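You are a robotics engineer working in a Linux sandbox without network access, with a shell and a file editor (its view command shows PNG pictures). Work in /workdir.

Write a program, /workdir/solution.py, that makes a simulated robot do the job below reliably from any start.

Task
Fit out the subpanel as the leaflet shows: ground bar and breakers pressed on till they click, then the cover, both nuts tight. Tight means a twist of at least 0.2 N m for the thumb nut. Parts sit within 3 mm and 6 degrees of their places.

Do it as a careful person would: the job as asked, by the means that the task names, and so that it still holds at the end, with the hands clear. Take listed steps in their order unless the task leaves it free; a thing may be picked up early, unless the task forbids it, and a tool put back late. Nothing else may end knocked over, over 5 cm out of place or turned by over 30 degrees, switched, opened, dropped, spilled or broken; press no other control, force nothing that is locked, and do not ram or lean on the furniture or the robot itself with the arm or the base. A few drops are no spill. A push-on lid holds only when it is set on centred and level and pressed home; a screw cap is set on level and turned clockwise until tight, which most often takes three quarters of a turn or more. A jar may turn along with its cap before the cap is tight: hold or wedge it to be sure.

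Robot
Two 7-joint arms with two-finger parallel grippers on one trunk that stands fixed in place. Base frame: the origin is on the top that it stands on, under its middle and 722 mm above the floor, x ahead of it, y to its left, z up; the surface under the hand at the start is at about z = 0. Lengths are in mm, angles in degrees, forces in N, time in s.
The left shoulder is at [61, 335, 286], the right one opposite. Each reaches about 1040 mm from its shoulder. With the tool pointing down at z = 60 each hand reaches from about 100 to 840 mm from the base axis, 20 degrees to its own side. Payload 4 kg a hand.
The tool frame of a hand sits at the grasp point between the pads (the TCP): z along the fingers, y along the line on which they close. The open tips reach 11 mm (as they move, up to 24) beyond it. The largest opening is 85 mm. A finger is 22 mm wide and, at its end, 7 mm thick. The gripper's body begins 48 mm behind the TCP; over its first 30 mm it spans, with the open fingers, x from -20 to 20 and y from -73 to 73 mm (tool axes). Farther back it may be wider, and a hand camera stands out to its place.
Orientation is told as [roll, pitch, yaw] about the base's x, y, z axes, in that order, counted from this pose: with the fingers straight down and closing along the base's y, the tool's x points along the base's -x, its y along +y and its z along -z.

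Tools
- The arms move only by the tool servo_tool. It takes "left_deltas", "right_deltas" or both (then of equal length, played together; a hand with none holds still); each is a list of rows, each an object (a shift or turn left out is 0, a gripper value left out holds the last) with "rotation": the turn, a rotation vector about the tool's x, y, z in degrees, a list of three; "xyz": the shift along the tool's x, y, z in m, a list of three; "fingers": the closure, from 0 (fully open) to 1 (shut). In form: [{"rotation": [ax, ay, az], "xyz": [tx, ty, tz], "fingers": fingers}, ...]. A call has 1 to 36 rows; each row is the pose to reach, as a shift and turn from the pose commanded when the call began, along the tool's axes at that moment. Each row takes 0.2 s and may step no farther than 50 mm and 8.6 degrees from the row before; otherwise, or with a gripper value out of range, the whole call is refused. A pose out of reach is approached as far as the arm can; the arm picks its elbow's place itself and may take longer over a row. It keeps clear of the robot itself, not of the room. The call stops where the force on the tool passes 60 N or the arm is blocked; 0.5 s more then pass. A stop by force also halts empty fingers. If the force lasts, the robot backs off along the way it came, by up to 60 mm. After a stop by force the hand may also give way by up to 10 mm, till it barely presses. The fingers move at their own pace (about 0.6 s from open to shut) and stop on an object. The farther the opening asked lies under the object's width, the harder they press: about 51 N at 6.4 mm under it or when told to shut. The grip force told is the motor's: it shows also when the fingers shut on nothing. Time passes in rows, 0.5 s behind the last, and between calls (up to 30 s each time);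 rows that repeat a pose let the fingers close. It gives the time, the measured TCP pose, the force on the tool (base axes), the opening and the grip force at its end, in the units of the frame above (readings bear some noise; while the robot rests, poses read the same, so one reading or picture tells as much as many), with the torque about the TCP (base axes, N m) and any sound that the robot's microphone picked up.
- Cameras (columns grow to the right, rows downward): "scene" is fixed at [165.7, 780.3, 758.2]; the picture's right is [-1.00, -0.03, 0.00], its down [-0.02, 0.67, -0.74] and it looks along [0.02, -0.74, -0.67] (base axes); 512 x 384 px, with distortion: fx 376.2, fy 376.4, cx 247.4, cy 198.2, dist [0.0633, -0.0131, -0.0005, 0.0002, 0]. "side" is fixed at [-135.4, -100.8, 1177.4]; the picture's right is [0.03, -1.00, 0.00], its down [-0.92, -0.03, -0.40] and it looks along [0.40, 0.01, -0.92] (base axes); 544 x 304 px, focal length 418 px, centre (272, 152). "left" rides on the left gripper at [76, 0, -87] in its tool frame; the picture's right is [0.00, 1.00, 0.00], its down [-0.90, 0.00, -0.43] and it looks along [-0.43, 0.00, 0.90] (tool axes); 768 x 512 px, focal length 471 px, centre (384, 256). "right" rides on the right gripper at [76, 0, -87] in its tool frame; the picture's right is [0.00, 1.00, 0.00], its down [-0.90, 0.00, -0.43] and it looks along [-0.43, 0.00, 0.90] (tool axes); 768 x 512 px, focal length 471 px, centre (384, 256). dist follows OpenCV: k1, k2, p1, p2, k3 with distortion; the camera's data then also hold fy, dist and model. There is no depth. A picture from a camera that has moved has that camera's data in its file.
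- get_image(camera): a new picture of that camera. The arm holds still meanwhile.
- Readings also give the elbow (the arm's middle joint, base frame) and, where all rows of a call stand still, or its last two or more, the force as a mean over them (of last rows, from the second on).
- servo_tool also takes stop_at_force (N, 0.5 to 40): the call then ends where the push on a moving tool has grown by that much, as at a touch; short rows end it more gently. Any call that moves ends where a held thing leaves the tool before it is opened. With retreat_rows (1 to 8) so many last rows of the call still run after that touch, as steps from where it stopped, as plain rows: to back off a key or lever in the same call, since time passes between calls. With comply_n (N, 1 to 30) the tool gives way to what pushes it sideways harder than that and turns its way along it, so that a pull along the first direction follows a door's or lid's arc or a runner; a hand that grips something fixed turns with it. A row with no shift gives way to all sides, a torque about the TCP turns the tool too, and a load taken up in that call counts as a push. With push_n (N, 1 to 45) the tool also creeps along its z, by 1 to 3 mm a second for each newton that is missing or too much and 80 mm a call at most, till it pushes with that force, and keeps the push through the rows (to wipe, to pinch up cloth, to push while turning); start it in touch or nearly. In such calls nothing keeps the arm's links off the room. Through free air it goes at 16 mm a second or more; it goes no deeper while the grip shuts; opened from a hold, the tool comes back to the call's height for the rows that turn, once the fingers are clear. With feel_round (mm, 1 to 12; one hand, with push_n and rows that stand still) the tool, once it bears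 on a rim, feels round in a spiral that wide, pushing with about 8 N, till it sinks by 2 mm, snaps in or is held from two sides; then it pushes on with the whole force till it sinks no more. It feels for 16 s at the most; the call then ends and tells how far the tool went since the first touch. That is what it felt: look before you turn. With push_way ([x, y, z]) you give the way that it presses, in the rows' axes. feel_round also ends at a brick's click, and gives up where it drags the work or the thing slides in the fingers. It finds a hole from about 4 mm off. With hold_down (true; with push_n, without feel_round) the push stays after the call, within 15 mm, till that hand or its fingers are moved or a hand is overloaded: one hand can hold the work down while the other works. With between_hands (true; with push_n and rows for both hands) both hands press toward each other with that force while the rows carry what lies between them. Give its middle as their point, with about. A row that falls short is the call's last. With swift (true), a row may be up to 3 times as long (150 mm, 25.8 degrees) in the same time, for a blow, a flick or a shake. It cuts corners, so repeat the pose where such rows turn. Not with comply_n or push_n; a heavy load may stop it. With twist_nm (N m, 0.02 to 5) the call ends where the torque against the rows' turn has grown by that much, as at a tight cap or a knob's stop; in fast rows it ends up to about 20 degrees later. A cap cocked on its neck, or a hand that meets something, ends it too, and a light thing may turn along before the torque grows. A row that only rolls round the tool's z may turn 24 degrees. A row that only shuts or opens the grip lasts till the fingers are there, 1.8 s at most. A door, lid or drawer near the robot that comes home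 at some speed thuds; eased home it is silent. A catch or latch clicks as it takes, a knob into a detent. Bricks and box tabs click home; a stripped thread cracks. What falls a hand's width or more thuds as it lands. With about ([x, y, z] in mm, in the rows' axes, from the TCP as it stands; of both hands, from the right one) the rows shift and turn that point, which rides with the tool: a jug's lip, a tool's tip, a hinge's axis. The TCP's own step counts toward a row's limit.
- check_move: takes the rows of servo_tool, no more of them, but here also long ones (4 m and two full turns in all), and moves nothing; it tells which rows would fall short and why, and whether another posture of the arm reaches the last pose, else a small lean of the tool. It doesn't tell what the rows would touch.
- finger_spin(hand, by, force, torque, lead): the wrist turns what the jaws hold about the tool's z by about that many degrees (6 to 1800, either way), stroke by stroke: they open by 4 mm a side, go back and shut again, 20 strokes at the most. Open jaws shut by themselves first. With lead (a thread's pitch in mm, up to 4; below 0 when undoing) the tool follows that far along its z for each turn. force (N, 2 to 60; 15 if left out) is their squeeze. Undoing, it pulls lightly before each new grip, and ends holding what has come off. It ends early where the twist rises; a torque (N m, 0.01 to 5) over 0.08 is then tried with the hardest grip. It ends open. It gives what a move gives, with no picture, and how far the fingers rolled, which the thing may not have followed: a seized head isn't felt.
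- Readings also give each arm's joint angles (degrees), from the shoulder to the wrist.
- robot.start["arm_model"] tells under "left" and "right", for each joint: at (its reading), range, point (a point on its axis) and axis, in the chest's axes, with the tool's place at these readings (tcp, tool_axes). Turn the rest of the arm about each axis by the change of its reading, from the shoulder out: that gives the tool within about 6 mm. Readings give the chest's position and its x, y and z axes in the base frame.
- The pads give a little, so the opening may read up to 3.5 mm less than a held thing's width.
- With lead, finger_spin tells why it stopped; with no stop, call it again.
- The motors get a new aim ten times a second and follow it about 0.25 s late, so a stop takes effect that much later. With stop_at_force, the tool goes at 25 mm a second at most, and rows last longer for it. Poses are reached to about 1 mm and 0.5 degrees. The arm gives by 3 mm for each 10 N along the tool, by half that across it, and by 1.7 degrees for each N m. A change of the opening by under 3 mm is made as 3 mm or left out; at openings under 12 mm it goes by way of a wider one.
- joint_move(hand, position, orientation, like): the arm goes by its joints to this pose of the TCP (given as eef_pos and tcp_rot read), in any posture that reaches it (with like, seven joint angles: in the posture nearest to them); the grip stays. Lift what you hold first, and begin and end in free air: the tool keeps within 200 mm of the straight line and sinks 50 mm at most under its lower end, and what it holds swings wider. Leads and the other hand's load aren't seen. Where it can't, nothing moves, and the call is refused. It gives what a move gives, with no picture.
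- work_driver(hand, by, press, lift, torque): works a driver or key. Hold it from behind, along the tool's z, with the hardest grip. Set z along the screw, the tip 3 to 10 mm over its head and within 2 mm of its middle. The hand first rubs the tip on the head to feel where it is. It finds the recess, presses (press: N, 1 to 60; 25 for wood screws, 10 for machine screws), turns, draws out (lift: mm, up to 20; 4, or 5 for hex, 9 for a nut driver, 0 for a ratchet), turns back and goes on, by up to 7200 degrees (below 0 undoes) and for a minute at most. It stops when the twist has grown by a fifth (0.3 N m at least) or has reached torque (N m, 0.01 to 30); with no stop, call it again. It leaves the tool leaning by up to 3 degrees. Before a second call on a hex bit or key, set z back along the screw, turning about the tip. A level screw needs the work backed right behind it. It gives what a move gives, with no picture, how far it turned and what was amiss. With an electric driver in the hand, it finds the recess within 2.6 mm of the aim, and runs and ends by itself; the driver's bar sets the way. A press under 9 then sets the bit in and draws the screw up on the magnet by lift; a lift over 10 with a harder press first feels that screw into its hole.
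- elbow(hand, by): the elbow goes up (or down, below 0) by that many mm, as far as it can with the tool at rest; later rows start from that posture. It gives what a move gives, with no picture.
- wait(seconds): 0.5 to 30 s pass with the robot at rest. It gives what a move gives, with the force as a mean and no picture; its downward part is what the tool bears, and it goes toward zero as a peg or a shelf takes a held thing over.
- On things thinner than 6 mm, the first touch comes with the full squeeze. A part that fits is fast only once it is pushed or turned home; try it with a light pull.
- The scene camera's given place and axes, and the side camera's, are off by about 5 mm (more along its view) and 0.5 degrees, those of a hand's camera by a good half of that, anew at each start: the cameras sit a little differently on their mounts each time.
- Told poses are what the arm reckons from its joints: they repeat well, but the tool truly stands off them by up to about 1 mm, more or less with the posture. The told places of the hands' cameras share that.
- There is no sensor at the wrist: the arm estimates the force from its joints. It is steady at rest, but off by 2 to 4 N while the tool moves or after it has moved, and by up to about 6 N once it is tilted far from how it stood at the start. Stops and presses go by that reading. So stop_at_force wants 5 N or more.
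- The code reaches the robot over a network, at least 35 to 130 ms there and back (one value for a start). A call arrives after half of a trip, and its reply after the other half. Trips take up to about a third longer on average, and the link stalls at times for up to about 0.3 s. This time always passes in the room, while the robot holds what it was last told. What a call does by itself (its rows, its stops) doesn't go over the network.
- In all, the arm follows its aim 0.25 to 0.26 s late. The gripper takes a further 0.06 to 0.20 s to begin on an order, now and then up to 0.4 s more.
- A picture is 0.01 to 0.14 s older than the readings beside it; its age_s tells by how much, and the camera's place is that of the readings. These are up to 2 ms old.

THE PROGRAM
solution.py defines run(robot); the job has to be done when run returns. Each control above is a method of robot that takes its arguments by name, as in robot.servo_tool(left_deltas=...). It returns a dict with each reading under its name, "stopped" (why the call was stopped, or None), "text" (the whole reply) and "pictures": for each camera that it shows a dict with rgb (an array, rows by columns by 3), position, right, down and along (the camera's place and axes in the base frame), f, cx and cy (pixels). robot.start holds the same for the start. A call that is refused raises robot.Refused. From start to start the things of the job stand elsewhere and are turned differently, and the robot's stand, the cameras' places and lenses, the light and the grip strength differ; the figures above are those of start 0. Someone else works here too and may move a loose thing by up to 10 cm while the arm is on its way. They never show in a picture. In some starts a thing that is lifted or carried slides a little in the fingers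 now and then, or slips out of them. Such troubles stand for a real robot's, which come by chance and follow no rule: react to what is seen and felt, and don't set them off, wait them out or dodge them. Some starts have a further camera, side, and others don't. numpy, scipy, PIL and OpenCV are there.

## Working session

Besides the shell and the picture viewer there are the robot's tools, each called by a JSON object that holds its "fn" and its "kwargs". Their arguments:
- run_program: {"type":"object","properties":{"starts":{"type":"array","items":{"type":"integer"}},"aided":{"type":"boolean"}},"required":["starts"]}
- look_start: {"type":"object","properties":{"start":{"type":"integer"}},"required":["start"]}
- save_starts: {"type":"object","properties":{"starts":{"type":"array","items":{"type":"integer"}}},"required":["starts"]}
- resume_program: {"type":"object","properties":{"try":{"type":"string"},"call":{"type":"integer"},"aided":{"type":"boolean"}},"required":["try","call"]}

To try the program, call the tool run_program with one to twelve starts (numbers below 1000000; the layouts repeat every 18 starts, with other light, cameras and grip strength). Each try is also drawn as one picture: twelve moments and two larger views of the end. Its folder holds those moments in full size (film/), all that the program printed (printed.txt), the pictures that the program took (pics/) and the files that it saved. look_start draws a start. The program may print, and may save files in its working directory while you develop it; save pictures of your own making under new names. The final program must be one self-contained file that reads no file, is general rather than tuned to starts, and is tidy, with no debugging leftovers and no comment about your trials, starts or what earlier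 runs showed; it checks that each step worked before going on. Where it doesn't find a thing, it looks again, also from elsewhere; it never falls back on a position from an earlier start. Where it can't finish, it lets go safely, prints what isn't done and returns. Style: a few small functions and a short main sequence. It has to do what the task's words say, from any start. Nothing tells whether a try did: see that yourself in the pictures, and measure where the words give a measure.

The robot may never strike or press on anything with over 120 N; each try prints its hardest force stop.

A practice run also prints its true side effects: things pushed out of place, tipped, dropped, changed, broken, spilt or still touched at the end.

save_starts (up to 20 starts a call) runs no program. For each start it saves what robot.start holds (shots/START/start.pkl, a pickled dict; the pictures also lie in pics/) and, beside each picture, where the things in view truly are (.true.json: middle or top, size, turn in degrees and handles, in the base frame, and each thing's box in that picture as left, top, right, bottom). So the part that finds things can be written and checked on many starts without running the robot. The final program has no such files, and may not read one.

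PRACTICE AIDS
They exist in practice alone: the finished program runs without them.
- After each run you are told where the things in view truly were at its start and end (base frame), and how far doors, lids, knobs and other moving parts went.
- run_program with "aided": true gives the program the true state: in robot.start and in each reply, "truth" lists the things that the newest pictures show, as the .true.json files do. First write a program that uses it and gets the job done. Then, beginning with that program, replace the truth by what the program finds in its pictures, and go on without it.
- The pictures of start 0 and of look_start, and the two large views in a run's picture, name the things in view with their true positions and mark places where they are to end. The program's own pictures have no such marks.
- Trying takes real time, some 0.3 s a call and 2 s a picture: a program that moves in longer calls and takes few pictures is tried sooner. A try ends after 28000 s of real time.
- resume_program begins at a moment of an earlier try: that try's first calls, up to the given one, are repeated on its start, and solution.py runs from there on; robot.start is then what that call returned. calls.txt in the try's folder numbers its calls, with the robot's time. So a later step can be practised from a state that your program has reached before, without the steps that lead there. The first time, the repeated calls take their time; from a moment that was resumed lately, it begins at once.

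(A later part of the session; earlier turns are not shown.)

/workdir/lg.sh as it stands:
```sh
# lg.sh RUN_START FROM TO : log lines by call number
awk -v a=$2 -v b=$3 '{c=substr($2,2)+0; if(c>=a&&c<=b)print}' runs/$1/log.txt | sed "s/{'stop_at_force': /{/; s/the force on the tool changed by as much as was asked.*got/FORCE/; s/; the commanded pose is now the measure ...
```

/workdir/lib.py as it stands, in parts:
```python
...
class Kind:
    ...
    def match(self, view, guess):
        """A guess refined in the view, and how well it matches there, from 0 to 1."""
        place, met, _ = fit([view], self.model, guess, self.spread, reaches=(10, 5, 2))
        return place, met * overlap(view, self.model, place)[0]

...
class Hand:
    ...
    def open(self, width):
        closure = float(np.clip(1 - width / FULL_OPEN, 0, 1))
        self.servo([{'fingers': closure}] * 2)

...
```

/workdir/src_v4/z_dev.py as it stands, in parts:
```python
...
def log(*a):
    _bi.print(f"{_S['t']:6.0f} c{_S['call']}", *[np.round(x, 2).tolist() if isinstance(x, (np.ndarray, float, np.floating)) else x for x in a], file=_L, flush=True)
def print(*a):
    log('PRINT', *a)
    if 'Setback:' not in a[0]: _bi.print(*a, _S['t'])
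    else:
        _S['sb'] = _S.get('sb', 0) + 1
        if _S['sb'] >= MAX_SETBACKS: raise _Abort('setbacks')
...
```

```bash
cd /workdir; sh lg.sh 017_start103 488 510 260; echo; sh lg.sh 017_start104 338 372 260
```

```text
 1006 c488 joint l [552.7 132.7 309.8 11.4 11.2 -154.4] F [1.0 0.1 -2.7] T 0.01 w 42.0 
 1009 c489 joint l [467.5 12.9 280.1 12.6 0.9 -129.8] F [-1.9 0.9 -2.9] T 0.03 w 42.0 
 1012 c490 joint l [354.2 -75.0 252.5 6.9 -6.1 -104.3] F [-1.8 0.0 -2.3] T -0.09 w 42.0 
 1014 c491 joint l [272.4 -92.2 175.5 -0.1 -0.1 -89.9] F [-1.0 0.2 -2.4] T -0.04 w 42.0 
 1014 c492 pic 63 left
 1014 c492 HELD 15 A met 0.73 moved [0.1 0.0 0.1 0.1 -0.6 -0.1]
 1016 c493 servo l [273.6 -92.4 175.8 -0.1 0.4 -90.4] F [-0.7 -1.8 -3.5] T -0.1 w 42.0 
 1017 c494 servo l [273.6 -92.4 154.0 -0.1 0.4 -90.4] F [-0.4 -0.9 -1.9] T -0.09 w 42.0 {8} 
 1019 c495 servo l [273.7 -92.5 149.5 -0.1 0.4 -90.4] F [-1.3 -1.1 0.4] T -0.04 w 42.0 {8} stopped in row 4 (left hand): FORCE 
 1019 c495 LOWER 15 A gap 61.32 off [0.3 0.2 61.3 -0.0 0.1 -0.1]
 1020 c496 servo l [273.8 -92.9 149.4 -0.1 0.6 -90.4] F [-2.3 0.3 9.6] T -0.03 w 42.0 {'push_n': 10} 
 1026 c497 servo l [275.3 -91.0 101.3 2.3 -3.6 -90.1] F [-1.1 1.6 -0.9] T -0.01 w 42.0 {'push_n': 10 'feel_round': 2} stopped in row 2 (left hand): it sank and bears again or is held from two sides ['the left tool went since the first touch: [1.5 1.9 -48.3]' '
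 1027 c498 servo l [275.2 -91.1 101.3 2.3 -3.6 -90.1] F [-2.8 4.4 10.7] T -0.02 w 42.0 {'push_n': 10} 
 1032 c499 servo l [272.1 -90.5 88.7 1.5 -4.3 -89.7] F [-0.3 -1.3 -0.1] T -0.14 w 42.0 {'push_n': 10 'feel_round': 3} stopped in row 2 (left hand): it sank and bears again or is held from two sides ['the left tool went since the first touch: [-3.1 0.5 -12.4]' 
 1033 c500 servo l [272.2 -90.6 88.6 1.5 -4.3 -89.7] F [-0.6 -0.4 3.6] T -0.1 w 42.0 
 1034 c501 servo l [272.3 -90.6 88.5 1.5 -4.3 -89.7] F [-0.9 0.6 7.3] T -0.1 w 42.0 
 1035 c502 servo l [272.5 -90.8 88.4 1.4 -4.2 -89.7] F [-1.4 1.9 11.4] T -0.1 w 42.0 
 1036 c503 servo l [272.5 -90.6 88.3 1.4 -4.4 -89.7] F [-0.9 1.8 14.9] T -0.1 w 42.0 
 1037 c504 servo l [272.6 -90.7 88.3 1.3 -4.3 -89.7] F [-1.2 2.6 18.6] T -0.11 w 42.0 
 1038 c505 servo l [272.5 -90.8 88.3 1.2 -4.3 -89.7] F [-1.6 3.8 22.6] T -0.12 w 42.0 
 1039 c506 servo l [272.6 -90.7 88.2 1.1 -4.5 -89.7] F [-2.4 3.4 27.8] T -0.08 w 42.0 
 1040 c507 servo l [273.4 -91.3 87.3 0.5 -4.1 -89.8] F [0.2 0.3 27.4] T 0.03 w 42.0 ['heard: snap']
 1041 c508 servo l [273.4 -91.3 87.3 0.5 -4.3 -89.8] F [3.3 -6.6 -1.9] T -0.23 w 42.0 
 1043 c509 servo l [273.5 -91.3 87.3 0.4 -4.3 -89.7] F [0.3 -0.5 -1.4] T -0.14 w 48.4 
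 1045 c510 servo l [273.0 -86.6 176.6 0.5 -4.5 -89.7] F [0.1 -3.0 -1.4] T -0.08 w 48.4 
 1045 c510 PLAN 15 A breaker left w72 sp16 lean 45/45 cost 307 [65.1 167.6 12.2 145.2 -90.0 0.0] -> [420.0 210.0 0.0 0.0 0.0 45.0] cpu 2

 719 c338 pic 47 left
 719 c338 HELD 20 A met 0.75 moved [-0.4 0.0 -0.2 0.1 -0.2 0.1]
 721 c339 servo l [617.1 -76.4 175.8 -0.0 -0.2 0.3] F [-0.6 0.2 -1.2] T -0.01 w 41.9 
 723 c340 servo l [616.2 -77.4 153.3 0.1 -0.0 0.3] F [-1.4 -0.1 -0.8] T -0.05 w 41.9 {8} 
 724 c341 servo l [616.2 -77.3 153.2 0.1 -0.0 0.3] F [-1.4 0.0 -1.0] T -0.06 w 41.9 
 724 c342 servo l [616.8 -76.1 152.6 0.1 -0.0 0.3] F [-1.1 0.0 -0.7] T -0.02 w 41.9 
 725 c343 servo l [616.3 -77.1 153.0 0.1 -0.0 0.3] F [-1.6 -0.5 -1.3] T -0.05 w 41.9 
 727 c344 servo l [616.0 -76.7 149.8 0.1 0.1 0.3] F [-0.6 -0.4 1.2] T 0.08 w 41.9 {8} stopped in row 4 (left hand): FORCE 
 727 c344 LOWER 20 A gap 62.63 off [-0.6 0.4 62.6 0.0 0.0 0.1]
 728 c345 servo l [616.1 -76.6 149.8 0.0 0.1 0.3] F [-1.6 0.4 7.4] T 0.06 w 41.9 {'push_n': 10} 
 732 c346 servo l [618.3 -78.4 101.5 1.1 -5.1 1.6] F [-1.2 0.7 1.3] T -0.09 w 41.9 {'push_n': 10 'feel_round': 2} stopped in row 2 (left hand): it sank and bears again or is held from two sides ['the left tool went since the first touch: [2.1 -1.8 -47.9]' 'sto
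 733 c347 servo l [618.4 -78.5 101.5 1.2 -5.1 1.6] F [-2.9 1.6 7.5] T -0.08 w 41.9 {'push_n': 10} 
 750 c348 servo l [620.9 -84.3 97.8 0.1 -7.9 -0.9] F [1.5 -0.8 7.2] T -0.28 w 41.9 {'push_n': 10 'feel_round': 3} ['the left tool went since the first touch: [2.2 -5.7 -3.7]']
 752 c349 servo l [619.3 -82.8 170.8 0.2 -7.2 -0.7] F [-0.7 -0.6 -1.8] T 0.12 w 41.9 
 752 c350 pic 48 left
 752 c350 HELD 20 A met 0.75 moved [-0.4 0.4 -0.4 -0.0 -0.5 0.1]
 754 c351 servo l [614.7 -76.0 166.1 0.3 1.1 0.6] F [-0.7 0.2 -0.7] T 0.0 w 41.9 
 755 c352 servo l [614.5 -76.0 148.4 0.3 1.1 0.6] F [-0.8 0.3 1.0] T -0.01 w 41.9 {8} 
 756 c353 servo l [616.3 -77.0 148.4 0.3 1.2 0.6] F [-2.1 0.9 1.7] T 0.03 w 41.9 
 757 c354 servo l [617.4 -77.2 147.5 0.3 1.1 0.6] F [-0.4 -0.3 -1.3] T 0.04 w 41.9 
 758 c355 servo l [616.7 -78.3 147.5 0.3 1.0 0.6] F [-0.9 0.0 -0.8] T 0.27 w 41.9 
 759 c356 servo l [616.7 -76.8 148.3 0.3 0.9 0.6] F [-0.4 -0.6 -1.9] T -0.08 w 41.9 
 760 c357 servo l [616.3 -77.0 148.5 0.3 1.1 0.6] F [-1.4 -0.7 0.5] T 0.03 w 41.9 {8} stopped in row 3 (left hand): FORCE 
 760 c357 LOWER 20 A gap 61.69 off [-0.6 0.8 61.7 0.2 0.5 0.3]
 761 c358 servo l [616.4 -76.7 148.4 0.1 1.2 0.6] F [-2.1 0.4 6.5] T 0.01 w 41.9 {'push_n': 10} 
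 767 c359 servo l [619.1 -77.1 100.3 2.0 -3.6 2.0] F [-0.2 0.3 0.7] T 0.14 w 41.9 {'push_n': 10 'feel_round': 2} stopped in row 2 (left hand): it sank and bears again or is held from two sides ['the left tool went since the first touch: [2.6 -0.4 -47.9]' 'stop
 768 c360 servo l [618.9 -77.4 100.3 2.2 -3.6 2.0] F [-2.3 1.7 7.0] T 0.15 w 41.9 {'push_n': 10} 
 778 c361 servo l [614.8 -77.0 88.0 -0.2 -2.8 0.0] F [-0.3 0.2 1.5] T 0.07 w 41.9 {'push_n': 10 'feel_round': 3} stopped in row 2 (left hand): it sank and bears again or is held from two sides ['the left tool went since the first touch: [-4.1 0.6 -12.3]' 'stop
 779 c362 servo l [614.8 -77.1 87.9 -0.2 -2.8 0.0] F [-0.9 0.4 3.8] T 0.07 w 41.9 
 780 c363 servo l [614.8 -77.2 87.8 -0.1 -2.8 0.0] F [-1.9 0.9 6.4] T 0.06 w 41.9 
 781 c364 servo l [614.9 -77.2 87.7 -0.1 -2.8 0.0] F [-2.7 1.6 9.1] T 0.05 w 41.9 
 782 c365 servo l [614.9 -77.3 87.6 -0.1 -2.8 0.0] F [-3.4 2.3 11.6] T 0.05 w 41.9 
 783 c366 servo l [614.8 -77.2 87.5 -0.1 -3.0 0.0] F [-3.2 2.8 14.6] T 0.12 w 41.9 
 784 c367 servo l [614.6 -77.3 87.3 -0.1 -3.0 0.0] F [-4.1 3.5 17.0] T 0.11 w 41.9 
 786 c368 servo l [614.6 -77.4 87.1 -0.1 -3.0 0.0] F [-5.0 4.2 19.7] T 0.12 w 41.9 
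 787 c369 servo l [615.8 -76.9 86.7 -0.2 -2.5 0.1] F [-0.2 1.8 19.7] T 0.22 w 41.9 ['heard: snap']
 788 c370 servo l [615.8 -76.8 86.7 -0.2 -2.6 0.1] F [7.6 -3.8 -1.1] T 0.2 w 41.9 
 790 c371 servo l [615.7 -76.8 86.5 -0.2 -2.5 0.1] F [-0.8 -0.6 0.5] T 0.09 w 48.0 
 792 c372 servo l [612.5 -76.8 176.4 -0.2 -2.6 0.0] F [-1.2 0.2 -0.4] T 0.01 w 48.0 
 792 c372 PLAN 20 A breaker left w48 sp16 lean 0/0 cost 323 [644.8 105.1 12.2 176.1 -90.0 0.0] -> [183.8 -123.8 12.2 135.0 -90.0 0.0] cpu 2
```

```bash
cd /workdir; sh lg.sh 017_start105 268 285 260 | sed 's/\[.left.*//' ; echo; sh lg.sh 017_start105 350 364 260; echo; sh lg.sh 017_start90 742 762 260
```

```text
 568 c268 servo r [273.1 258.8 152.7 -0.4 -0.0 -90.3] F [-1.5 -1.2 -1.4] T 0.09 w 42.0 {8} 
 568 c269 servo r [273.8 257.1 153.2 -0.4 -0.0 -90.3] F [0.0 0.9 -3.2] T 0.09 w 42.0 
 569 c270 servo r [273.2 258.7 152.8 -0.4 -0.1 -90.3] F [-0.5 0.8 -0.2] T 0.09 w 42.0 
 570 c271 servo r [273.3 258.6 152.9 -0.4 -0.0 -90.3] F [-0.5 0.9 -0.1] T 0.08 w 42.0 
 570 c272 servo r [274.4 258.0 152.5 -0.4 -0.0 -90.3] F [-0.9 1.1 -0.5] T 0.08 w 42.0 
 572 c273 servo r [274.0 258.1 148.4 -0.5 -0.1 -90.3] F [-1.6 0.0 -1.2] T 0.19 w 42.0 {8} stopped in row 4 (right hand): FORCE 
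 572 c273 LOWER 20 A gap 61.46 off [0.2 0.3 61.5 -0.3 -0.1 -0.0]
 573 c274 servo r [274.0 257.9 140.5 -0.4 -0.1 -90.3] F [1.0 -0.7 -1.3] T 0.16 w 42.0 {'push_n': 10} 
 593 c275 servo r [272.9 256.8 88.7 0.7 0.2 -88.5] F [2.6 2.3 5.0] T -0.15 w 42.0 {'push_n': 10 'feel_round': 2} ['the right tool went since the first touch: [-1.6 -0.9 0.0]']
 594 c276 servo r [272.7 256.8 88.6 0.7 0.2 -88.7] F [3.2 -1.2 8.4] T -0.04 w 42.0 
 595 c277 servo r [272.7 256.6 88.6 0.8 0.4 -88.7] F [4.2 -1.8 11.4] T -0.05 w 42.0 
 596 c278 servo r [272.7 256.7 88.5 0.8 0.4 -88.7] F [4.1 -2.5 14.3] T -0.05 w 42.0 
 597 c279 servo r [272.6 256.8 88.5 0.8 0.3 -88.8] F [3.3 -4.4 18.9] T -0.11 w 42.0 
 598 c280 servo r [272.6 256.7 88.4 0.9 0.4 -88.9] F [2.5 -4.1 20.6] T -0.14 w 42.0 
 599 c281 servo r [272.6 256.6 88.4 0.8 0.5 -88.9] F [1.5 -4.9 23.5] T -0.14 w 42.0 
 600 c282 servo r [273.9 256.9 86.9 0.5 0.6 -88.8] F [2.3 -1.5 22.3] T 0.03 w 42.0 ['heard: snap']
 600 c283 servo r [273.9 256.9 86.9 0.5 0.6 -88.8] F [5.2 6.4 0.7] T -0.08 w 42.0 
 602 c284 servo r [274.0 256.9 86.8 0.4 0.6 -88.8] F [-1.7 -0.3 -2.3] T -0.02 w 48.0 
 604 c285 servo r [269.5 255.1 170.5 -0.2 0.3 -88.8] F [-0.6 -1.3 -2.1] T 0.06 w 48.0 
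 604 c285 PLAN 20 A breaker right w48 sp16 lean 0/0 cost 263 [457.8 177.0 12.2 -70.9 -90.0 0.0] -> [443.0 -330.0 12.2 180.0 -90.0 0.0] cpu 8

 738 c350 servo r [272.8 232.6 152.7 -0.2 -0.2 -89.9] F [-0.2 -0.6 -2.3] T 0.05 w 42.0 {8} 
 739 c351 servo r [272.8 232.5 153.2 -0.2 -0.2 -89.9] F [0.0 -0.6 -2.2] T 0.04 w 42.0 
 740 c352 servo r [274.5 233.2 153.6 -0.2 -0.2 -89.9] F [-1.1 -0.9 -0.8] T -0.03 w 42.0 
 741 c353 servo r [273.0 232.8 153.2 -0.2 -0.2 -89.9] F [-0.5 1.1 -1.6] T -0.05 w 42.0 
 742 c354 servo r [273.1 232.5 148.6 -0.2 -0.2 -89.9] F [-2.0 0.5 -2.5] T -0.07 w 42.0 {8} stopped in row 4 (right hand): FORCE 
 742 c354 LOWER 20 A gap 61.33 off [0.3 -0.1 61.3 0.1 -0.3 0.2]
 743 c355 servo r [273.0 232.4 139.6 -0.2 -0.2 -89.9] F [-2.5 -0.2 -2.2] T -0.01 w 42.0 {'push_n': 10} 
 764 c356 servo r [273.8 229.8 88.6 0.0 1.1 -89.4] F [1.2 3.3 5.4] T -0.03 w 42.0 {'push_n': 10 'feel_round': 2} ['the right tool went since the first touch: [0.2 -2.6 0.0]']
 764 c357 servo r [273.9 229.7 88.6 -0.1 1.2 -88.8] F [1.2 1.3 7.3] T -0.02 w 42.0 
 766 c358 servo r [274.0 229.7 88.5 -0.1 1.2 -88.8] F [0.7 0.4 10.6] T -0.03 w 42.0 
 766 c359 servo r [273.9 229.6 88.4 -0.1 1.4 -88.8] F [-0.8 0.5 12.9] T -0.04 w 42.0 
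 768 c360 servo r [273.9 229.6 88.3 -0.1 1.4 -88.8] F [-0.9 1.5 17.0] T -0.03 w 42.0 
 768 c361 servo r [274.3 231.4 87.3 -0.1 1.1 -88.8] F [-1.0 4.4 17.6] T -0.03 w 42.0 ['heard: snap']
 769 c362 servo r [274.3 231.3 87.3 -0.1 1.1 -88.8] F [0.7 10.6 4.3] T -0.03 w 42.0 
 771 c363 servo r [274.2 231.4 87.3 -0.1 1.1 -88.8] F [-1.0 0.2 -0.9] T -0.04 w 48.0 
 774 c364 servo r [274.0 226.1 170.0 -0.4 0.3 -88.8] F [-2.0 0.5 -0.6] T -0.06 w 48.0 
 774 c364 PLAN 20 A breaker left w48 sp16 lean 15/15 cost 280 [220.9 465.6 12.2 157.4 -90.0 0.0] -> [233.0 570.0 12.2 180.0 -90.0 0.0] cpu 2

 1594 c742 joint l [419.6 -152.4 190.0 -0.9 0.6 89.8] F [0.0 -0.7 -1.0] T 0.04 w 42.0 
 1595 c743 joint l [272.8 -193.1 176.3 -0.1 0.3 89.8] F [-0.9 0.3 0.0] T -0.04 w 42.0 
 1595 c744 pic 105 left
 1595 c744 HELD 15 A met 0.71 moved [-0.9 -0.3 6.2 -0.2 -0.7 0.0]
 1597 c745 servo l [273.2 -194.2 175.7 -0.3 0.7 89.8] F [-1.6 0.3 -0.9] T -0.01 w 42.0 
 1599 c746 servo l [273.2 -193.9 159.6 -0.2 0.8 89.9] F [-0.7 -0.7 -0.3] T 0.12 w 42.0 {8} 
 1600 c747 servo l [273.5 -193.9 155.6 -0.1 0.8 89.8] F [-0.9 -0.2 1.4] T 0.08 w 42.0 {8} stopped in row 4 (left hand): FORCE 
 1600 c747 LOWER 15 A gap 61.76 off [0.2 -0.1 61.8 -0.2 -0.1 -0.2]
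 1601 c748 servo l [273.6 -193.9 155.5 -0.1 0.8 89.8] F [-1.5 1.5 7.4] T 0.07 w 42.0 {'push_n': 10} 
 1608 c749 servo l [274.7 -190.9 107.1 -2.6 2.0 90.1] F [-1.7 -1.1 0.8] T 0.16 w 42.0 {'push_n': 10 'feel_round': 2} stopped in row 2 (left hand): it sank and bears again or is held from two sides ['the left tool went since the first touch: [1.0 3.1 -48.3]' 's
 1609 c750 servo l [274.7 -191.0 107.1 -2.6 2.0 90.1] F [-2.8 1.6 8.7] T 0.18 w 42.0 {'push_n': 10} 
 1614 c751 servo l [272.9 -190.9 95.0 -1.3 2.5 90.1] F [-1.7 -1.0 -0.3] T 0.07 w 42.0 {'push_n': 10 'feel_round': 3} stopped in row 2 (left hand): it sank and bears again or is held from two sides ['the left tool went since the first touch: [-1.8 0.2 -12.2]' '
 1616 c752 servo l [273.0 -190.9 94.9 -1.2 2.5 90.1] F [-1.9 0.3 2.8] T 0.05 w 42.0 
 1616 c753 servo l [273.1 -191.1 94.8 -1.2 2.4 90.1] F [-2.3 1.3 6.2] T 0.04 w 42.0 
 1618 c754 servo l [272.9 -191.1 94.7 -1.3 2.4 90.1] F [-1.9 1.7 9.4] T 0.04 w 42.0 
 1619 c755 servo l [273.1 -190.9 94.6 -1.2 2.6 90.1] F [-2.1 1.5 11.9] T 0.05 w 42.0 
 1620 c756 servo l [273.2 -191.0 94.5 -1.1 2.5 90.1] F [-2.6 2.3 15.2] T 0.05 w 42.0 
 1621 c757 servo l [273.3 -190.9 94.4 -1.1 2.5 90.1] F [-2.8 3.6 18.6] T 0.03 w 42.0 
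 1622 c758 servo l [273.8 -191.7 93.3 -1.0 2.9 90.1] F [-2.4 3.4 21.3] T 0.04 w 42.0 ['heard: snap']
 1622 c759 servo l [273.8 -191.6 93.3 -1.0 2.9 90.1] F [1.1 -5.6 -2.1] T 0.06 w 42.0 
 1624 c760 servo l [273.9 -191.7 93.3 -1.0 2.9 90.1] F [-1.6 0.0 -1.1] T 0.13 w 48.5 
 1627 c761 servo l [272.6 -188.3 183.2 -1.2 3.4 90.1] F [-0.3 0.2 0.0] T 0.08 w 48.5 
 1627 c761 PLAN 15 A breaker left w72 sp16 lean 30/60 cost 254 [310.6 119.1 12.2 -131.0 -90.0 0.0] -> [540.0 360.0 0.0 0.0 0.0 -90.0] cpu 1
 1629 c762 servo l [272.7 -188.4 182.8 -1.2 3.4 90.1] F [-0.4 0.2 -0.1] T 0.08 w 85.0 
```

```bash
cd /workdir; sh lg.sh 017_start90 1088 1130 200; grep -h "HELD" runs/017_start*/log.txt runs/016_start*/log.txt| sed 's/[][,]/ /g' | awk '{r=sqrt($(NF-2)^2+$(NF-1)^2+$NF^2); if (r>6) print}' | head -40
```

```text
 2341 c1088 servo l [315.3 195.2 26.8 2.1 -47.4 -136.1] F [-3.7 0.0 0.1] T 0.45 w 42.0 
 2344 c1089 servo l [346.5 228.6 131.1 2.1 -47.3 -136.0] F [-3.8 -0.1 -1.3] T 0.33 w 42.0 
 2344 c1089 PLAN thumb nut left w26 sp16 lean 45/45 cost 424 [306.4 186.4 13.4 90.0 0.0 -45.0] -> [210.0 60.0 0.0 0.0 0.0 -90.0] cpu 2
 2347 c1090 servo l [346.6 228.6 131.2 2.1 -47.4 -136.1] F [-3.8 -0.1 -1.1] T 0.32 w 42.0 
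 2350 c1091 joint l [230.7 231.9 115.6 -2.0 -42.0 138.3] F [-3.2 -2.3 0.8] T -0.44 w 42.0 
 2352 c1092 joint l [254.8 135.1 132.1 0.1 -45.0 44.9] F [1.9 0.8 2.3] T 0.23 w 42.0 
 2352 c1093 pic 140 left
 2352 c1093 seen thum 0.86 d3.0;
 2354 c1094 servo l [255.1 135.1 132.1 0.1 -45.0 45.1] F [1.9 0.8 2.3] T 0.24 w 42.0 
 2355 c1095 servo l [258.6 135.1 132.5 0.1 -45.0 45.0] F [1.5 0.3 2.3] T 0.23 w 42.0 
 2360 c1096 servo l [289.9 166.4 27.6 0.1 -45.0 45.1] F [-0.5 1.2 2.0] T 0.17 w 42.0 {10} 
 2362 c1097 servo l [289.8 166.2 27.9 0.1 -45.0 45.1] F [-0.4 0.8 2.3] T 0.15 w 26.4 
 2364 c1098 servo l [289.4 166.8 132.6 0.1 -44.9 45.1] F [-0.7 0.1 2.8] T 0.05 w 26.4 
 2364 c1099 pic 141 left
 2364 c1099 HELD thum met 0.42 moved [7.3 -0.6 6.4 1.0 -26.5 0.1]
 2367 c1100 joint l [315.5 101.8 173.0 -14.6 -37.5 57.0] F [-0.7 1.5 1.3] T -0.14 w 26.4 
 2370 c1101 joint l [287.9 135.3 140.8 18.6 -23.5 33.9] F [0.4 -1.0 1.5] T 0.26 w 26.4 
 2373 c1102 joint l [259.1 114.4 133.7 24.7 8.8 23.5] F [-0.8 -2.2 -0.5] T -0.15 w 26.4 
 2376 c1103 joint l [272.3 57.7 164.5 -2.0 36.1 2.4] F [-4.3 -1.6 -2.4] T -0.15 w 26.4 
 2377 c1104 joint l [223.9 60.0 132.6 0.2 45.0 0.3] F [-2.6 -2.7 0.1] T -0.16 w 26.4 
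 2377 c1105 pic 142 left
 2377 c1105 HELD thum met 0.62 moved [-2.0 0.0 12.6 -0.3 -17.6 -0.9]
 2381 c1106 servo l [245.9 59.8 132.2 -36.6 89.1 -37.1] F [-7.4 -0.8 -1.9] T 0.07 w 26.4 
 2386 c1107 servo l [245.4 59.9 51.7 -22.6 88.9 -23.1] F [-6.6 -2.1 -0.7] T -0.16 w 26.4 {8} stopped in row 22 (left hand): FORCE 
 2386 c1107 LOWER thum gap 26.21 off [0.3 -0.0 26.1 0.1 -0.1 0.2]
 2386 c1107 PRINT Setback: something is in the way on the bench.
 2387 c1108 servo l [245.5 59.8 51.7 -22.7 88.9 -23.2] F [-6.2 -2.3 -1.2] T -0.18 w 26.4 
 2389 c1109 servo l [245.3 59.9 131.6 -30.1 89.0 -30.6] F [-5.7 -1.9 -2.4] T -0.16 w 26.4 
 2391 c1110 joint l [286.6 70.8 176.3 -1.0 75.7 0.8] F [-6.9 -3.8 -2.9] T -0.55 w 26.4 
 2394 c1111 joint l [274.3 88.4 145.8 33.8 31.5 47.1] F [-3.0 -2.5 -1.1] T -0.29 w 26.4 
 2396 c1112 joint l [305.8 124.3 151.9 15.0 2.4 69.3] F [-1.5 -0.5 0.0] T 0.02 w 26.4 
 2398 c1113 joint l [299.9 163.6 154.2 0.5 -1.0 89.7] F [-0.5 -1.0 -0.3] T 0.03 w 26.4 
 2404 c1114 servo l [300.1 163.3 34.6 0.6 -1.0 89.7] F [-1.1 -0.2 1.3] T 0.08 w 26.4 {8} stopped in row 26 (left hand): FORCE 
 2405 c1115 servo l [300.2 163.3 34.6 0.6 -1.0 89.7] F [-1.0 -0.4 0.8] T 0.08 w 26.4 
 2406 c1116 servo l [300.2 163.2 34.6 0.5 -1.0 89.7] F [-0.8 -0.5 0.6] T 0.09 w 42.3 
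 2409 c1117 servo l [300.5 162.2 154.1 0.5 -1.0 89.6] F [-0.4 -1.5 0.0] T -0.07 w 42.3 
 2409 c1117 INSPECT [300.0 163.0 35.0] 3 ['thum']
 2412 c1118 joint l [363.3 235.7 376.8 -8.0 4.9 107.9] F [-0.8 -1.0 -0.1] T 0.07 w 42.3 
 2414 c1119 joint l [228.2 328.5 579.0 -16.4 11.6 124.1] F [0.6 -0.2 1.7] T 0.07 w 42.3 
 2417 c1120 joint r [402.1 -119.6 482.4 14.0 9.2 -53.2] F [-1.1 0.6 -1.5] T 0.02 w 85.0 
 2419 c1121 joint r [395.0 136.8 288.7 0.0 25.6 -59.8] F [-2.8 1.2 -1.3] T 0.01 w 85.0 
 2419 c1122 pic 143 right
 2419 c1122 seen NEW thum 0.88 [298. 173. 9.];
 2419 c1122 PLAN thumb nut right w26 sp16 lean 0/0 cost 72 [298.5 173.0 0.0 0.0 0.0 -0.6] -> SEAT [299.7 -309.4 67.1 -0.0 0.0 -89.8] cpu 2
 2423 c1123 servo r [395.3 136.4 288.7 0.1 25.6 -59.8] F [-2.8 1.2 -1.3] T 0.03 w 41.7 
 2425 c1124 joint r [346.4 156.6 203.9 6.2 10.6 -16.2] F [1.0 0.7 -0.8] T 0.23 w 41.7 
 2427 c1125 joint r [298.6 173.0 134.9 0.1 -0.1 29.6] F [-0.1 -0.7 -1.3] T 0.18 w 41.7 
 2427 c1126 pic 144 right
 2427 c1126 seen thum 0.88 d1.2;
 2429 c1127 servo r [298.8 172.9 135.1 0.1 -0.1 29.5] F [-0.1 -0.7 -1.3] T 0.19 w 41.7 
 2430 c1128 servo r [297.5 173.1 135.2 0.1 -0.0 27.3] F [0.4 0.5 -0.6] T 0.13 w 41.7 
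 2435 c1129 servo r [296.8 172.7 30.1 0.0 -0.0 27.3] F [-0.5 0.4 -0.1] T 0.24 w 41.7 {10} 
 2436 c1130 servo r [297.3 173.5 30.3 0.0 -0.0 27.3] F [-0.5 -0.5 -0.7] T 0.1 w 26.0 
  2364 c1099   HELD thum met 0.42 moved  7.3  -0.6  6.4  1.0  -26.5  0.1 
  2377 c1105   HELD thum met 0.62 moved  -2.0  0.0  12.6  -0.3  -17.6  -0.9 
   396 c162   HELD grou met 0.8 moved  1.0  -0.2  9.6  -0.6  9.3  -0.3 
   513 c225   HELD 40 A met 0.58 moved  -4.6  -0.1  0.9  -1.4  6.1  -0.6 
   923 c430   HELD 20 A met 0.57 moved  -3.6  -0.3  1.4  0.5  7.8  0.8 
   488 c200   HELD thum met 0.62 moved  -4.1  0.2  3.2  0.8  6.5  0.1 
```

```bash
cd /workdir; for d in runs/017_start* runs/016_start*; do grep -E "LOWER (thum|cove|grou)" $d/log.txt | awk -v d=$d '{ if ($6+0 > 3 || $7+0>3) print d, $0 }' | cut -c1-140; done | head -60
```

```text
runs/017_start103    358 c157   LOWER grou gap 3.05 off [-0.1, -0.0, 3.0, 0.2, -0.0, -0.0]
runs/017_start103   1378 c678   LOWER thum gap 4.84 off [0.8, 0.2, 4.8, 0.0, -0.1, 0.1]
runs/017_start103   1666 c793   LOWER thum gap 5.65 off [-0.2, 0.6, 5.6, -0.1, -0.1, 0.0]
runs/017_start104   1466 c718   LOWER thum gap 6.03 off [1.1, 0.3, 6.0, -0.1, -0.0, 0.1]
runs/017_start104   1740 c825   LOWER thum gap 5.78 off [0.4, 0.8, 5.8, -0.2, -0.1, -0.0]
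runs/017_start105    335 c147   LOWER grou gap 3.96 off [0.2, -0.7, 4.0, 0.2, -0.1, -0.0]
runs/017_start105   1373 c684   LOWER thum gap 5.45 off [0.2, -0.3, 5.4, 0.0, -0.1, 0.1]
runs/017_start105   1703 c837   LOWER thum gap 13.94 off [0.2, 0.0, 13.9, -0.1, -0.1, -0.2]
runs/017_start106    363 c153   LOWER grou gap 19.97 off [0.1, -0.8, 20.0, 0.1, -0.1, 0.1]
runs/017_start106    433 c187   LOWER grou gap 3.11 off [-0.0, -0.0, 3.1, -0.0, 0.0, 0.3]
runs/017_start106   1628 c768   LOWER thum gap 5.62 off [-0.3, 0.8, 5.6, 0.3, -0.2, -0.1]
runs/017_start106   1914 c881   LOWER thum gap 13.39 off [0.7, 0.4, 13.4, -0.1, 0.1, -0.1]
runs/017_start107   1439 c730   LOWER thum gap 5.25 off [0.2, 1.3, 5.2, 0.1, 0.1, 0.1]
runs/017_start107   1766 c865   LOWER thum gap 5.4 off [0.9, 0.8, 5.4, -0.1, -0.4, 0.1]
runs/017_start90    588 c246   LOWER grou gap 56.18 off [-56.4, -0.2, 0.3, -0.0, 0.3, -0.3]
runs/017_start90    709 c305   LOWER grou gap 3.32 off [0.3, 0.4, 3.3, 0.0, -0.1, -0.1]
runs/017_start90   2022 c972   LOWER thum gap 5.28 off [0.0, 1.1, 5.3, -0.2, -0.1, -0.2]
runs/017_start90   2386 c1107   LOWER thum gap 26.21 off [0.3, -0.0, 26.1, 0.1, -0.1, 0.2]
runs/017_start90   2448 c1138   LOWER thum gap 14.22 off [-0.2, 0.7, 14.2, 0.0, -0.1, 0.2]
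runs/017_start93   1497 c728   LOWER thum gap 5.72 off [0.1, 0.4, 5.7, -0.2, -0.0, 0.0]
runs/017_start93   1769 c835   LOWER thum gap 5.61 off [0.5, 0.9, 5.6, 0.2, -0.0, 0.0]
runs/017_start94   1447 c706   LOWER thum gap 5.53 off [0.3, 0.4, 5.5, 0.2, 0.2, 0.2]
runs/017_start94   1738 c820   LOWER thum gap 12.8 off [-0.2, 0.2, 12.8, -0.1, 0.1, -0.1]
runs/017_start95    421 c188   LOWER grou gap 3.25 off [-0.5, 0.5, 3.2, -0.0, -0.2, -0.1]
runs/017_start95   1722 c814   LOWER thum gap 6.35 off [0.2, -0.3, 6.3, -0.2, -0.1, -0.3]
runs/017_start95   2012 c927   LOWER thum gap 6.26 off [0.2, 0.3, 6.3, 0.2, 0.1, 0.0]
runs/017_start98   1553 c746   LOWER thum gap 7.81 off [0.2, 0.2, 7.8, -0.1, 0.0, 0.1]
runs/017_start98   1896 c882   LOWER thum gap 6.42 off [-0.1, -0.3, 6.4, 0.1, 0.0, 0.2]
runs/017_start99   1541 c731   LOWER thum gap 5.77 off [0.4, 0.1, 5.8, -0.1, 0.1, 0.1]
runs/017_start99   1816 c842   LOWER thum gap 5.95 off [-0.4, 0.3, 6.0, -0.0, 0.4, 0.1]
runs/016_start1    302 c145   LOWER thum gap 6.03 off [0.3, 0.5, 6.0, 0.1, 0.0, -0.1]
runs/016_start1    614 c271   LOWER thum gap 5.36 off [0.4, 0.1, 5.4, 0.1, 0.1, 0.1]
runs/016_start14    228 c96   LOWER thum gap 5.83 off [0.2, 0.5, 5.8, 0.1, -0.1, 0.1]
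runs/016_start14    504 c204   LOWER thum gap 5.49 off [0.0, 0.3, 5.5, 0.5, -0.1, 0.2]
runs/016_start17    225 c96   LOWER thum gap 5.97 off [0.2, 0.5, 6.0, -0.0, 0.3, -0.1]
runs/016_start20    259 c118   LOWER thum gap 5.19 off [-0.3, 0.5, 5.2, -0.1, -0.2, 0.2]
runs/016_start20    535 c230   LOWER thum gap 4.73 off [-0.4, -0.4, 4.7, -0.2, -0.0, 0.0]
runs/016_start26    242 c101   LOWER thum gap 5.89 off [-0.3, 0.1, 5.9, -0.0, -0.2, 0.1]
runs/016_start26    572 c231   LOWER thum gap 5.19 off [-0.1, 0.5, 5.2, 0.0, -0.0, 0.3]
runs/016_start32    243 c100   LOWER thum gap 5.52 off [-0.1, 0.7, 5.5, -0.1, 0.0, -0.1]
runs/016_start32    506 c203   LOWER thum gap 12.98 off [0.2, 0.2, 13.0, -0.2, -0.1, -0.1]
runs/016_start39    340 c147   LOWER thum gap 13.17 off [0.1, -0.0, 13.2, -0.1, -0.1, -0.2]
runs/016_start39    638 c265   LOWER thum gap 6.13 off [-0.4, -0.0, 6.1, 0.1, 0.0, 0.1]
runs/016_start46    273 c118   LOWER thum gap 5.84 off [0.2, -0.2, 5.8, -0.1, -0.3, 0.1]
runs/016_start46    591 c243   LOWER thum gap 6.36 off [-0.6, -0.8, 6.4, 0.2, 0.2, 0.0]
runs/016_start8    242 c101   LOWER thum gap 11.56 off [-0.1, 0.2, 11.6, -0.2, -0.0, -0.0]
runs/016_start8    578 c232   LOWER thum gap 11.43 off [-0.1, 0.2, 11.4, -0.0, -0.3, 0.1]
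```

```bash
cd /workdir; sh lg.sh 017_start107 660 712 330
```

```text
 1291 c660 servo r [717.0 -76.6 88.5 -0.3 8.6 179.9] F [4.8 0.2 -0.5] T 0.13 w 42.0 
 1292 c661 servo r [717.1 -76.6 88.5 -0.3 8.5 180.0] F [-0.1 -1.9 0.9] T 0.07 w 48.0 
 1295 c662 servo r [709.1 -76.6 179.4 -0.3 8.6 179.9] F [0.1 -1.6 -1.8] T -0.09 w 48.4 
 1295 c662 PLAN cover right w59 sp16 lean 39/40 cost 191 [926.4 -163.6 12.9 -0.7 -2.0 -56.6] -> [270.0 -240.0 0.0 0.0 0.0 135.0] cpu 1
 1297 c663 servo r [708.9 -76.5 178.3 -0.3 8.5 179.9] F [-0.7 -1.5 -1.9] T -0.06 w 75.2 
 1301 c664 joint r [799.4 -97.4 147.6 -21.9 -7.7 111.5] F [-0.9 -1.4 -0.3] T -0.11 w 75.2 
 1304 c665 joint r [895.3 -180.6 138.4 -2.8 -39.5 35.2] F [-2.4 -1.7 1.6] T -0.05 w 75.2 
 1304 c666 pic 82 right
 1304 c666 seen cove 0.84 d2.4;
 1306 c667 servo r [895.2 -180.5 138.3 -2.8 -39.5 35.3] F [-2.4 -1.6 1.6] T -0.06 w 75.2 
 1307 c668 servo r [895.7 -179.4 137.2 -2.8 -39.5 35.3] F [-1.6 -1.9 0.5] T -0.12 w 75.2 
 1312 c669 servo r [928.1 -160.0 37.3 -2.8 -39.5 35.3] F [-3.0 -1.9 1.1] T -0.09 w 75.2 {10} 
 1314 c670 servo r [928.2 -159.9 38.2 -2.9 -39.5 35.3] F [-2.8 -1.4 0.8] T -0.07 w 60.1 
 1317 c671 servo r [928.4 -160.0 140.0 -2.6 -39.6 35.3] F [-4.1 -3.9 -3.6] T 0.04 w 60.1 
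 1317 c672 pic 83 right
 1317 c672 HELD cove met 0.91 moved [0.5 0.1 0.4 0.0 0.0 -0.0]
 1319 c673 STOPPED at [6.8 64.9 5.7 38.3 -29.3 45.4 -136.6] for [6.19 44.51 4.25 41.85 -27.67 44.95 -136.89] gles: [6.8 64.9 5.7 38.3 -29.3 45.4 -136.6] | right_elbow: [438.9 -291.0 462.9] | chest position: [-0.1 0.2 285.7] | chest axes: [[1.0 -0.0001 -0.0002] [0.0001 1.0 0.0] [0.0002 0.0 1.0]] | stops so far: 1 | stopped (right
 1319 c673 joint r [905.3 -168.1 146.2 -2.1 -37.5 35.1] F [-1.9 -0.5 -5.6] T -0.12 w 60.1 stopped (right hand): the arm was blocked 
 1319 c673 PRINT Setback: the right arm was stopped: stopped (right hand): the arm was blocked.
 1320 c674 servo r [888.6 -172.6 63.1 3.7 -33.4 30.5] F [3.9 -0.1 0.5] T -0.06 w 60.7 stopped in row 1 (right hand): the arm was blocked 
 1321 c675 servo r [873.2 -177.7 70.7 7.6 -29.3 27.5] F [-3.5 -4.0 -1.5] T -0.04 w 60.5 
 1325 c676 joint r [801.4 -131.4 228.3 -8.7 -29.3 61.4] F [-3.5 -3.0 -2.7] T 0.01 w 60.5 
 1328 c677 joint r [650.7 -89.6 222.9 -13.3 -9.2 115.1] F [-1.4 -2.2 -3.6] T -0.15 w 60.5 
 1330 c678 joint r [496.4 -100.3 224.6 -1.6 -1.9 169.0] F [-0.6 2.4 -5.7] T 0.02 w 60.5 
 1333 c679 joint r [361.9 -159.2 235.8 5.1 -13.0 -135.7] F [-0.3 -0.8 -4.6] T -0.03 w 60.5 
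 1335 c680 joint r [268.6 -241.8 132.9 -0.5 -39.9 -134.8] F [2.1 0.3 -5.4] T -0.01 w 60.5 
 1340 c681 servo r [269.6 -241.4 25.9 -0.2 -40.2 -134.9] F [3.1 2.5 -0.8] T 0.01 w 60.1 {8} stopped in row 24 (right hand): FORCE 
 1341 c682 servo r [269.4 -241.5 25.9 -0.2 -40.2 -134.9] F [2.9 2.3 -2.9] T -0.02 w 60.1 
 1342 c683 servo r [269.3 -241.6 26.0 -0.3 -39.7 -134.8] F [2.2 2.2 0.8] T -0.06 w 76.3 
 1346 c684 servo r [299.0 -212.7 132.7 -0.2 -39.7 -134.8] F [1.0 1.2 0.2] T 0.0 w 76.3 
 1346 c684 INSPECT [270.0 -241.0 26.0] 3 ['cove']
 1347 c685 servo r [299.0 -212.7 132.7 -0.2 -39.7 -134.8] F [1.2 1.3 0.2] T -0.01 w 85.0 
 1349 c686 joint r [312.6 -225.1 211.3 -6.3 -7.2 -142.1] F [1.6 0.3 -1.3] T -0.07 w 85.0 
 1352 c687 joint r [322.6 -257.0 289.0 0.1 25.6 -150.0] F [-2.2 -1.4 0.0] T -0.19 w 85.0 
 1352 c688 pic 84 right
 1352 c688 seen thum 0.82 d2.0; thum 0.89 d3.3; NEW cove 0.85 [ 271. -238. 13.];
 1352 c688 PLAN cover left w12 sp16 lean 0/0 cost 78 [270.8 -238.4 1.3 0.1 -0.2 135.5] -> SEAT [630.0 -50.1 66.2 0.2 -0.0 -0.2] cpu 0
 1356 c689 joint r [316.9 -282.7 440.5 5.9 21.7 -142.6] F [-1.7 -1.5 0.4] T -0.06 w 85.0 
 1358 c690 joint r [228.5 -328.7 578.9 12.0 16.2 -142.8] F [0.1 -1.0 0.8] T -0.04 w 85.0 
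 1360 c691 servo l [228.6 329.0 578.1 -17.5 -9.8 61.6] F [1.0 0.5 -0.6] T -0.07 w 27.5 
 1363 c692 joint l [392.0 178.1 510.8 -12.7 3.9 84.4] F [-0.8 0.3 -0.5] T 0.09 w 27.5 
 1366 c693 joint l [412.8 -57.3 357.1 -2.8 6.1 110.0] F [0.9 1.3 0.9] T 0.02 w 27.5 
 1370 c694 joint l [262.6 -246.7 136.6 0.2 -0.3 135.5] F [2.2 1.8 0.9] T 0.02 w 27.5 
 1370 c695 pic 85 left
 1370 c695 seen thum 0.63 d2.2; thum 0.59 d2.2; cove 0.80 d1.8;
 1372 c696 servo l [262.7 -246.7 137.1 0.2 -0.3 135.5] F [2.1 1.6 1.3] T 0.02 w 27.5 
 1372 c697 servo l [262.5 -248.6 137.0 -0.3 -0.3 135.5] F [2.0 1.9 -0.4] T -0.04 w 27.5 
 1377 c698 servo l [262.3 -248.7 32.9 -0.3 -0.4 135.5] F [0.8 1.0 -0.2] T 0.11 w 27.5 {10} 
 1379 c699 servo l [262.5 -248.7 33.2 -0.3 -0.3 135.5] F [1.2 1.2 0.0] T 0.03 w 12.1 
 1381 c700 servo l [262.2 -249.0 138.4 -0.2 -0.3 135.5] F [1.3 -1.1 -3.8] T -0.08 w 12.1 
 1381 c701 pic 86 left
 1381 c701 HELD cove met 0.96 moved [0.2 0.2 0.7 0.1 -0.1 0.1]
 1385 c702 joint l [375.8 -218.5 155.3 -0.3 0.6 97.2] F [-1.1 -1.0 -2.8] T -0.16 w 12.1 
 1388 c703 joint l [483.9 -164.5 173.3 -1.9 0.3 58.6] F [-0.8 -0.1 -3.1] T -0.1 w 12.1 
 1392 c704 joint l [580.8 -86.5 190.3 -2.3 -1.7 20.5] F [0.5 0.2 -3.8] T 0.11 w 12.1 
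 1394 c705 joint l [629.7 -39.1 138.0 0.1 -0.1 0.3] F [0.2 -0.5 -3.6] T 0.12 w 12.1 
 1394 c706 pic 87 left
 1394 c706 HELD cove met 0.89 moved [-0.7 0.2 -0.2 -0.2 0.1 0.0]
 1395 c707 servo l [629.2 -39.7 138.1 0.1 -0.1 -0.2] F [0.6 0.0 -3.6] T 0.01 w 12.1 
 1397 c708 servo l [629.5 -39.6 117.5 0.1 -0.0 -0.1] F [0.5 -0.7 -2.7] T -0.01 w 12.1 {8} 
 1400 c709 servo l [630.0 -39.5 99.3 -0.0 -0.3 -0.1] F [1.8 -0.3 4.0] T -0.22 w 12.1 {8} 
 1400 c709 LOWER cove gap 0.65 off [0.6 0.1 0.6 0.0 -0.1 0.0]
 1400 c710 servo l [629.9 -39.5 99.3 -0.0 -0.3 -0.1] F [0.1 -0.3 -1.1] T -0.08 w 12.1 
 1402 c711 servo l [630.4 -39.6 100.2 -0.0 -0.3 -0.1] F [-0.4 1.0 2.2] T -0.03 w 18.5 
 1403 c712 servo l [629.5 -39.6 138.1 -0.0 -0.3 -0.1] F [0.1 0.5 0.9] T 0.03 w 18.5 
 1403 c712 PLAN thumb nut right w26 sp16 lean 0/0 cost 38 [360.1 -75.9 0.0 0.0 0.0 44.9] -> SEAT [500.8 -49.7 68.2 0.2 -0.0 -0.2] cpu 1
```

```bash
cd /workdir; cat > t25.py <<'E'
import glob,re,numpy as np
rows=[]
for f in sorted(glob.glob('runs/01[3-7]_start*/log.txt')):
    last={}
    for l in open(f):
        m=re.match(r'\s*(\d+) c(\d+)\s+(servo|joint) ([lr]) \[([^\]]*)\].* w ([\d.]+)(.*)',l)
        if not m: continue
        p=np.array([float(v) for v in m[5].split(',')]); s=m[4]
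        sh=np.array([61,335 if s=='l' else -335])
        if m[3]=='joint' and s in last:
            q=last[s]; d=np.hypot(*(q[:2]-sh))
            if d>790 or 'blocked' in m[7]: rows.append((round(d),f[5:17],m[2],q[:3].round().tolist(),p[:3].round().tolist(),m[6],m[7].strip()[:40]))
        last[s]=p
for r in sorted(rows)[::-1][:45]: print(*r)
print(len(rows)); print([r for r in rows if r[-1]])
E
python t25.py
```

```text
911 017_start103 122 [603.0, 397.0, 160.0] [611.0, 431.0, 142.0] 12.0 
896 017_start103 135 [582.0, 394.0, 200.0] [753.0, 30.0, 468.0] 28.0 
891 017_start103 134 [574.0, 393.0, 142.0] [582.0, 394.0, 200.0] 28.0 
885 017_start107 673 [928.0, -160.0, 140.0] [905.0, -168.0, 146.0] 60.1 stopped (right hand): the arm was blocke
883 014_start89/ 660 [927.0, -162.0, 135.0] [904.0, -172.0, 141.0] 59.8 stopped (right hand): the arm was blocke
860 017_start103 121 [574.0, 356.0, 171.0] [603.0, 397.0, 160.0] 12.0 
853 017_start98/ 683 [867.0, -55.0, 143.0] [721.0, 33.0, 231.0] 12.0 
852 013_start12/ 294 [318.0, 477.0, 266.0] [540.0, 361.0, 449.0] 72.0 
845 013_start12/ 295 [540.0, 361.0, 449.0] [507.0, 386.0, 135.0] 72.0 
843 017_start90/ 136 [574.0, 334.0, 236.0] [571.0, 342.0, 146.0] 12.1 
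841 017_start99/ 537 [528.0, 364.0, 218.0] [510.0, 379.0, 140.0] 72.0 
837 017_start104 672 [887.0, -201.0, 134.0] [821.0, -142.0, 210.0] 60.0 
837 014_start86/ 670 [887.0, -202.0, 134.0] [879.0, -204.0, 331.0] 60.0 
836 014_start80/ 726 [853.0, -68.0, 285.0] [852.0, -67.0, 285.0] 85.0 
835 014_start80/ 730 [852.0, -67.0, 285.0] [602.0, -269.0, 523.0] 85.0 
835 014_start80/ 728 [852.0, -67.0, 285.0] [852.0, -67.0, 285.0] 85.0 
830 013_start12/ 384 [391.0, 426.0, 417.0] [496.0, 301.0, 632.0] 72.0 
829 014_start86/ 671 [879.0, -204.0, 331.0] [654.0, -56.0, 168.0] 60.0 
828 014_start89/ 663 [873.0, -177.0, 74.0] [867.0, -172.0, 260.0] 60.5 
827 017_start107 676 [873.0, -178.0, 71.0] [801.0, -131.0, 228.0] 60.5 
826 014_start84/ 279 [522.0, 350.0, 344.0] [509.0, 351.0, 136.0] 72.0 
824 014_start79/ 453 [566.0, 316.0, 143.0] [619.0, 300.0, 137.0] 72.0 
822 014_start89/ 664 [867.0, -172.0, 260.0] [701.0, -98.0, 243.0] 60.5 
816 017_start103 577 [434.0, 390.0, 127.0] [455.0, 349.0, 123.0] 72.0 
811 017_start90/ 145 [571.0, 295.0, 147.0] [539.0, -36.0, 451.0] 28.1 
810 014_start79/ 465 [564.0, 300.0, 136.0] [592.0, -175.0, 460.0] 85.0 
809 013_start28/ 421 [301.0, 438.0, 128.0] [222.0, 437.0, 128.0] 72.2 
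807 017_start99/ 549 [509.0, 336.0, 141.0] [553.0, -43.0, 422.0] 85.0 
798 014_start89/ 762 [813.0, -67.0, 289.0] [704.0, -9.0, 289.0] 85.0 
798 014_start86/ 773 [812.0, -66.0, 289.0] [704.0, -9.0, 290.0] 85.0 
797 014_start73/ 187 [542.0, 300.0, 133.0] [583.0, -173.0, 456.0] 85.0 
796 017_start103 120 [526.0, 311.0, 181.0] [574.0, 356.0, 171.0] 12.0 
795 014_start73/ 175 [562.0, 282.0, 180.0] [597.0, 300.0, 133.0] 72.0 
794 013_start19/ 106 [539.0, 299.0, 136.0] [581.0, -175.0, 457.0] 85.0 
793 014_start79/ 452 [503.0, 324.0, 152.0] [566.0, 316.0, 143.0] 72.0 
793 013_start12/ 303 [467.0, 346.0, 135.0] [542.0, 244.0, 381.0] 85.0 
750 014_start89/ 826 [756.0, -53.0, 102.0] [754.0, -54.0, 106.0] 27.3 stopped (right hand): the arm was blocke
750 014_start86/ 902 [756.0, -54.0, 102.0] [754.0, -54.0, 106.0] 26.8 stopped (right hand): the arm was blocke
750 014_start86/ 788 [757.0, -56.0, 104.0] [756.0, -56.0, 104.0] 26.8 stopped (right hand): the arm was blocke
749 014_start86/ 792 [756.0, -56.0, 105.0] [753.0, -58.0, 107.0] 26.4 stopped (right hand): the arm was blocke
747 014_start86/ 836 [754.0, -55.0, 105.0] [752.0, -56.0, 108.0] 26.0 stopped (right hand): the arm was blocke
41
[(750, '014_start86/', '788', [757.0, -56.0, 104.0], [756.0, -56.0, 104.0], '26.8', 'stopped (right hand): the arm was blocke'), (749, '014_start86/', '792', [756.0, -56.0, 105.0], [753.0, -58.0, 107.0], '26.4', 'stopped (right hand): the arm was blocke'), (747, '014_start86/', '836', [754.0, -55.0, 105.0], [752.0, -56.0, 108.0], '26.0', 'stopped (right hand): the arm was blocke'), (750, '014_start86/', '902', [756.0, -54.0, 102.0], [754.0, -54.0, 106.0], '26.8', 'stopped (right hand): the arm was blocke'), (883, '014_start89/', '660', [927.0, -162.0, 135.0], [904.0, -172.0, 141.0], '59.8', 'stopped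 (right hand): the arm was blocke'), (750, '014_start89/', '826', [756.0, -53.0, 102.0], [754.0, -54.0, 106.0], '27.3', 'stopped (right hand): the arm was blocke'), (885, '017_start107', '673', [928.0, -160.0, 140.0], [905.0, -168.0, 146.0], '60.1', 'stopped (right hand): the arm was blocke')]
```

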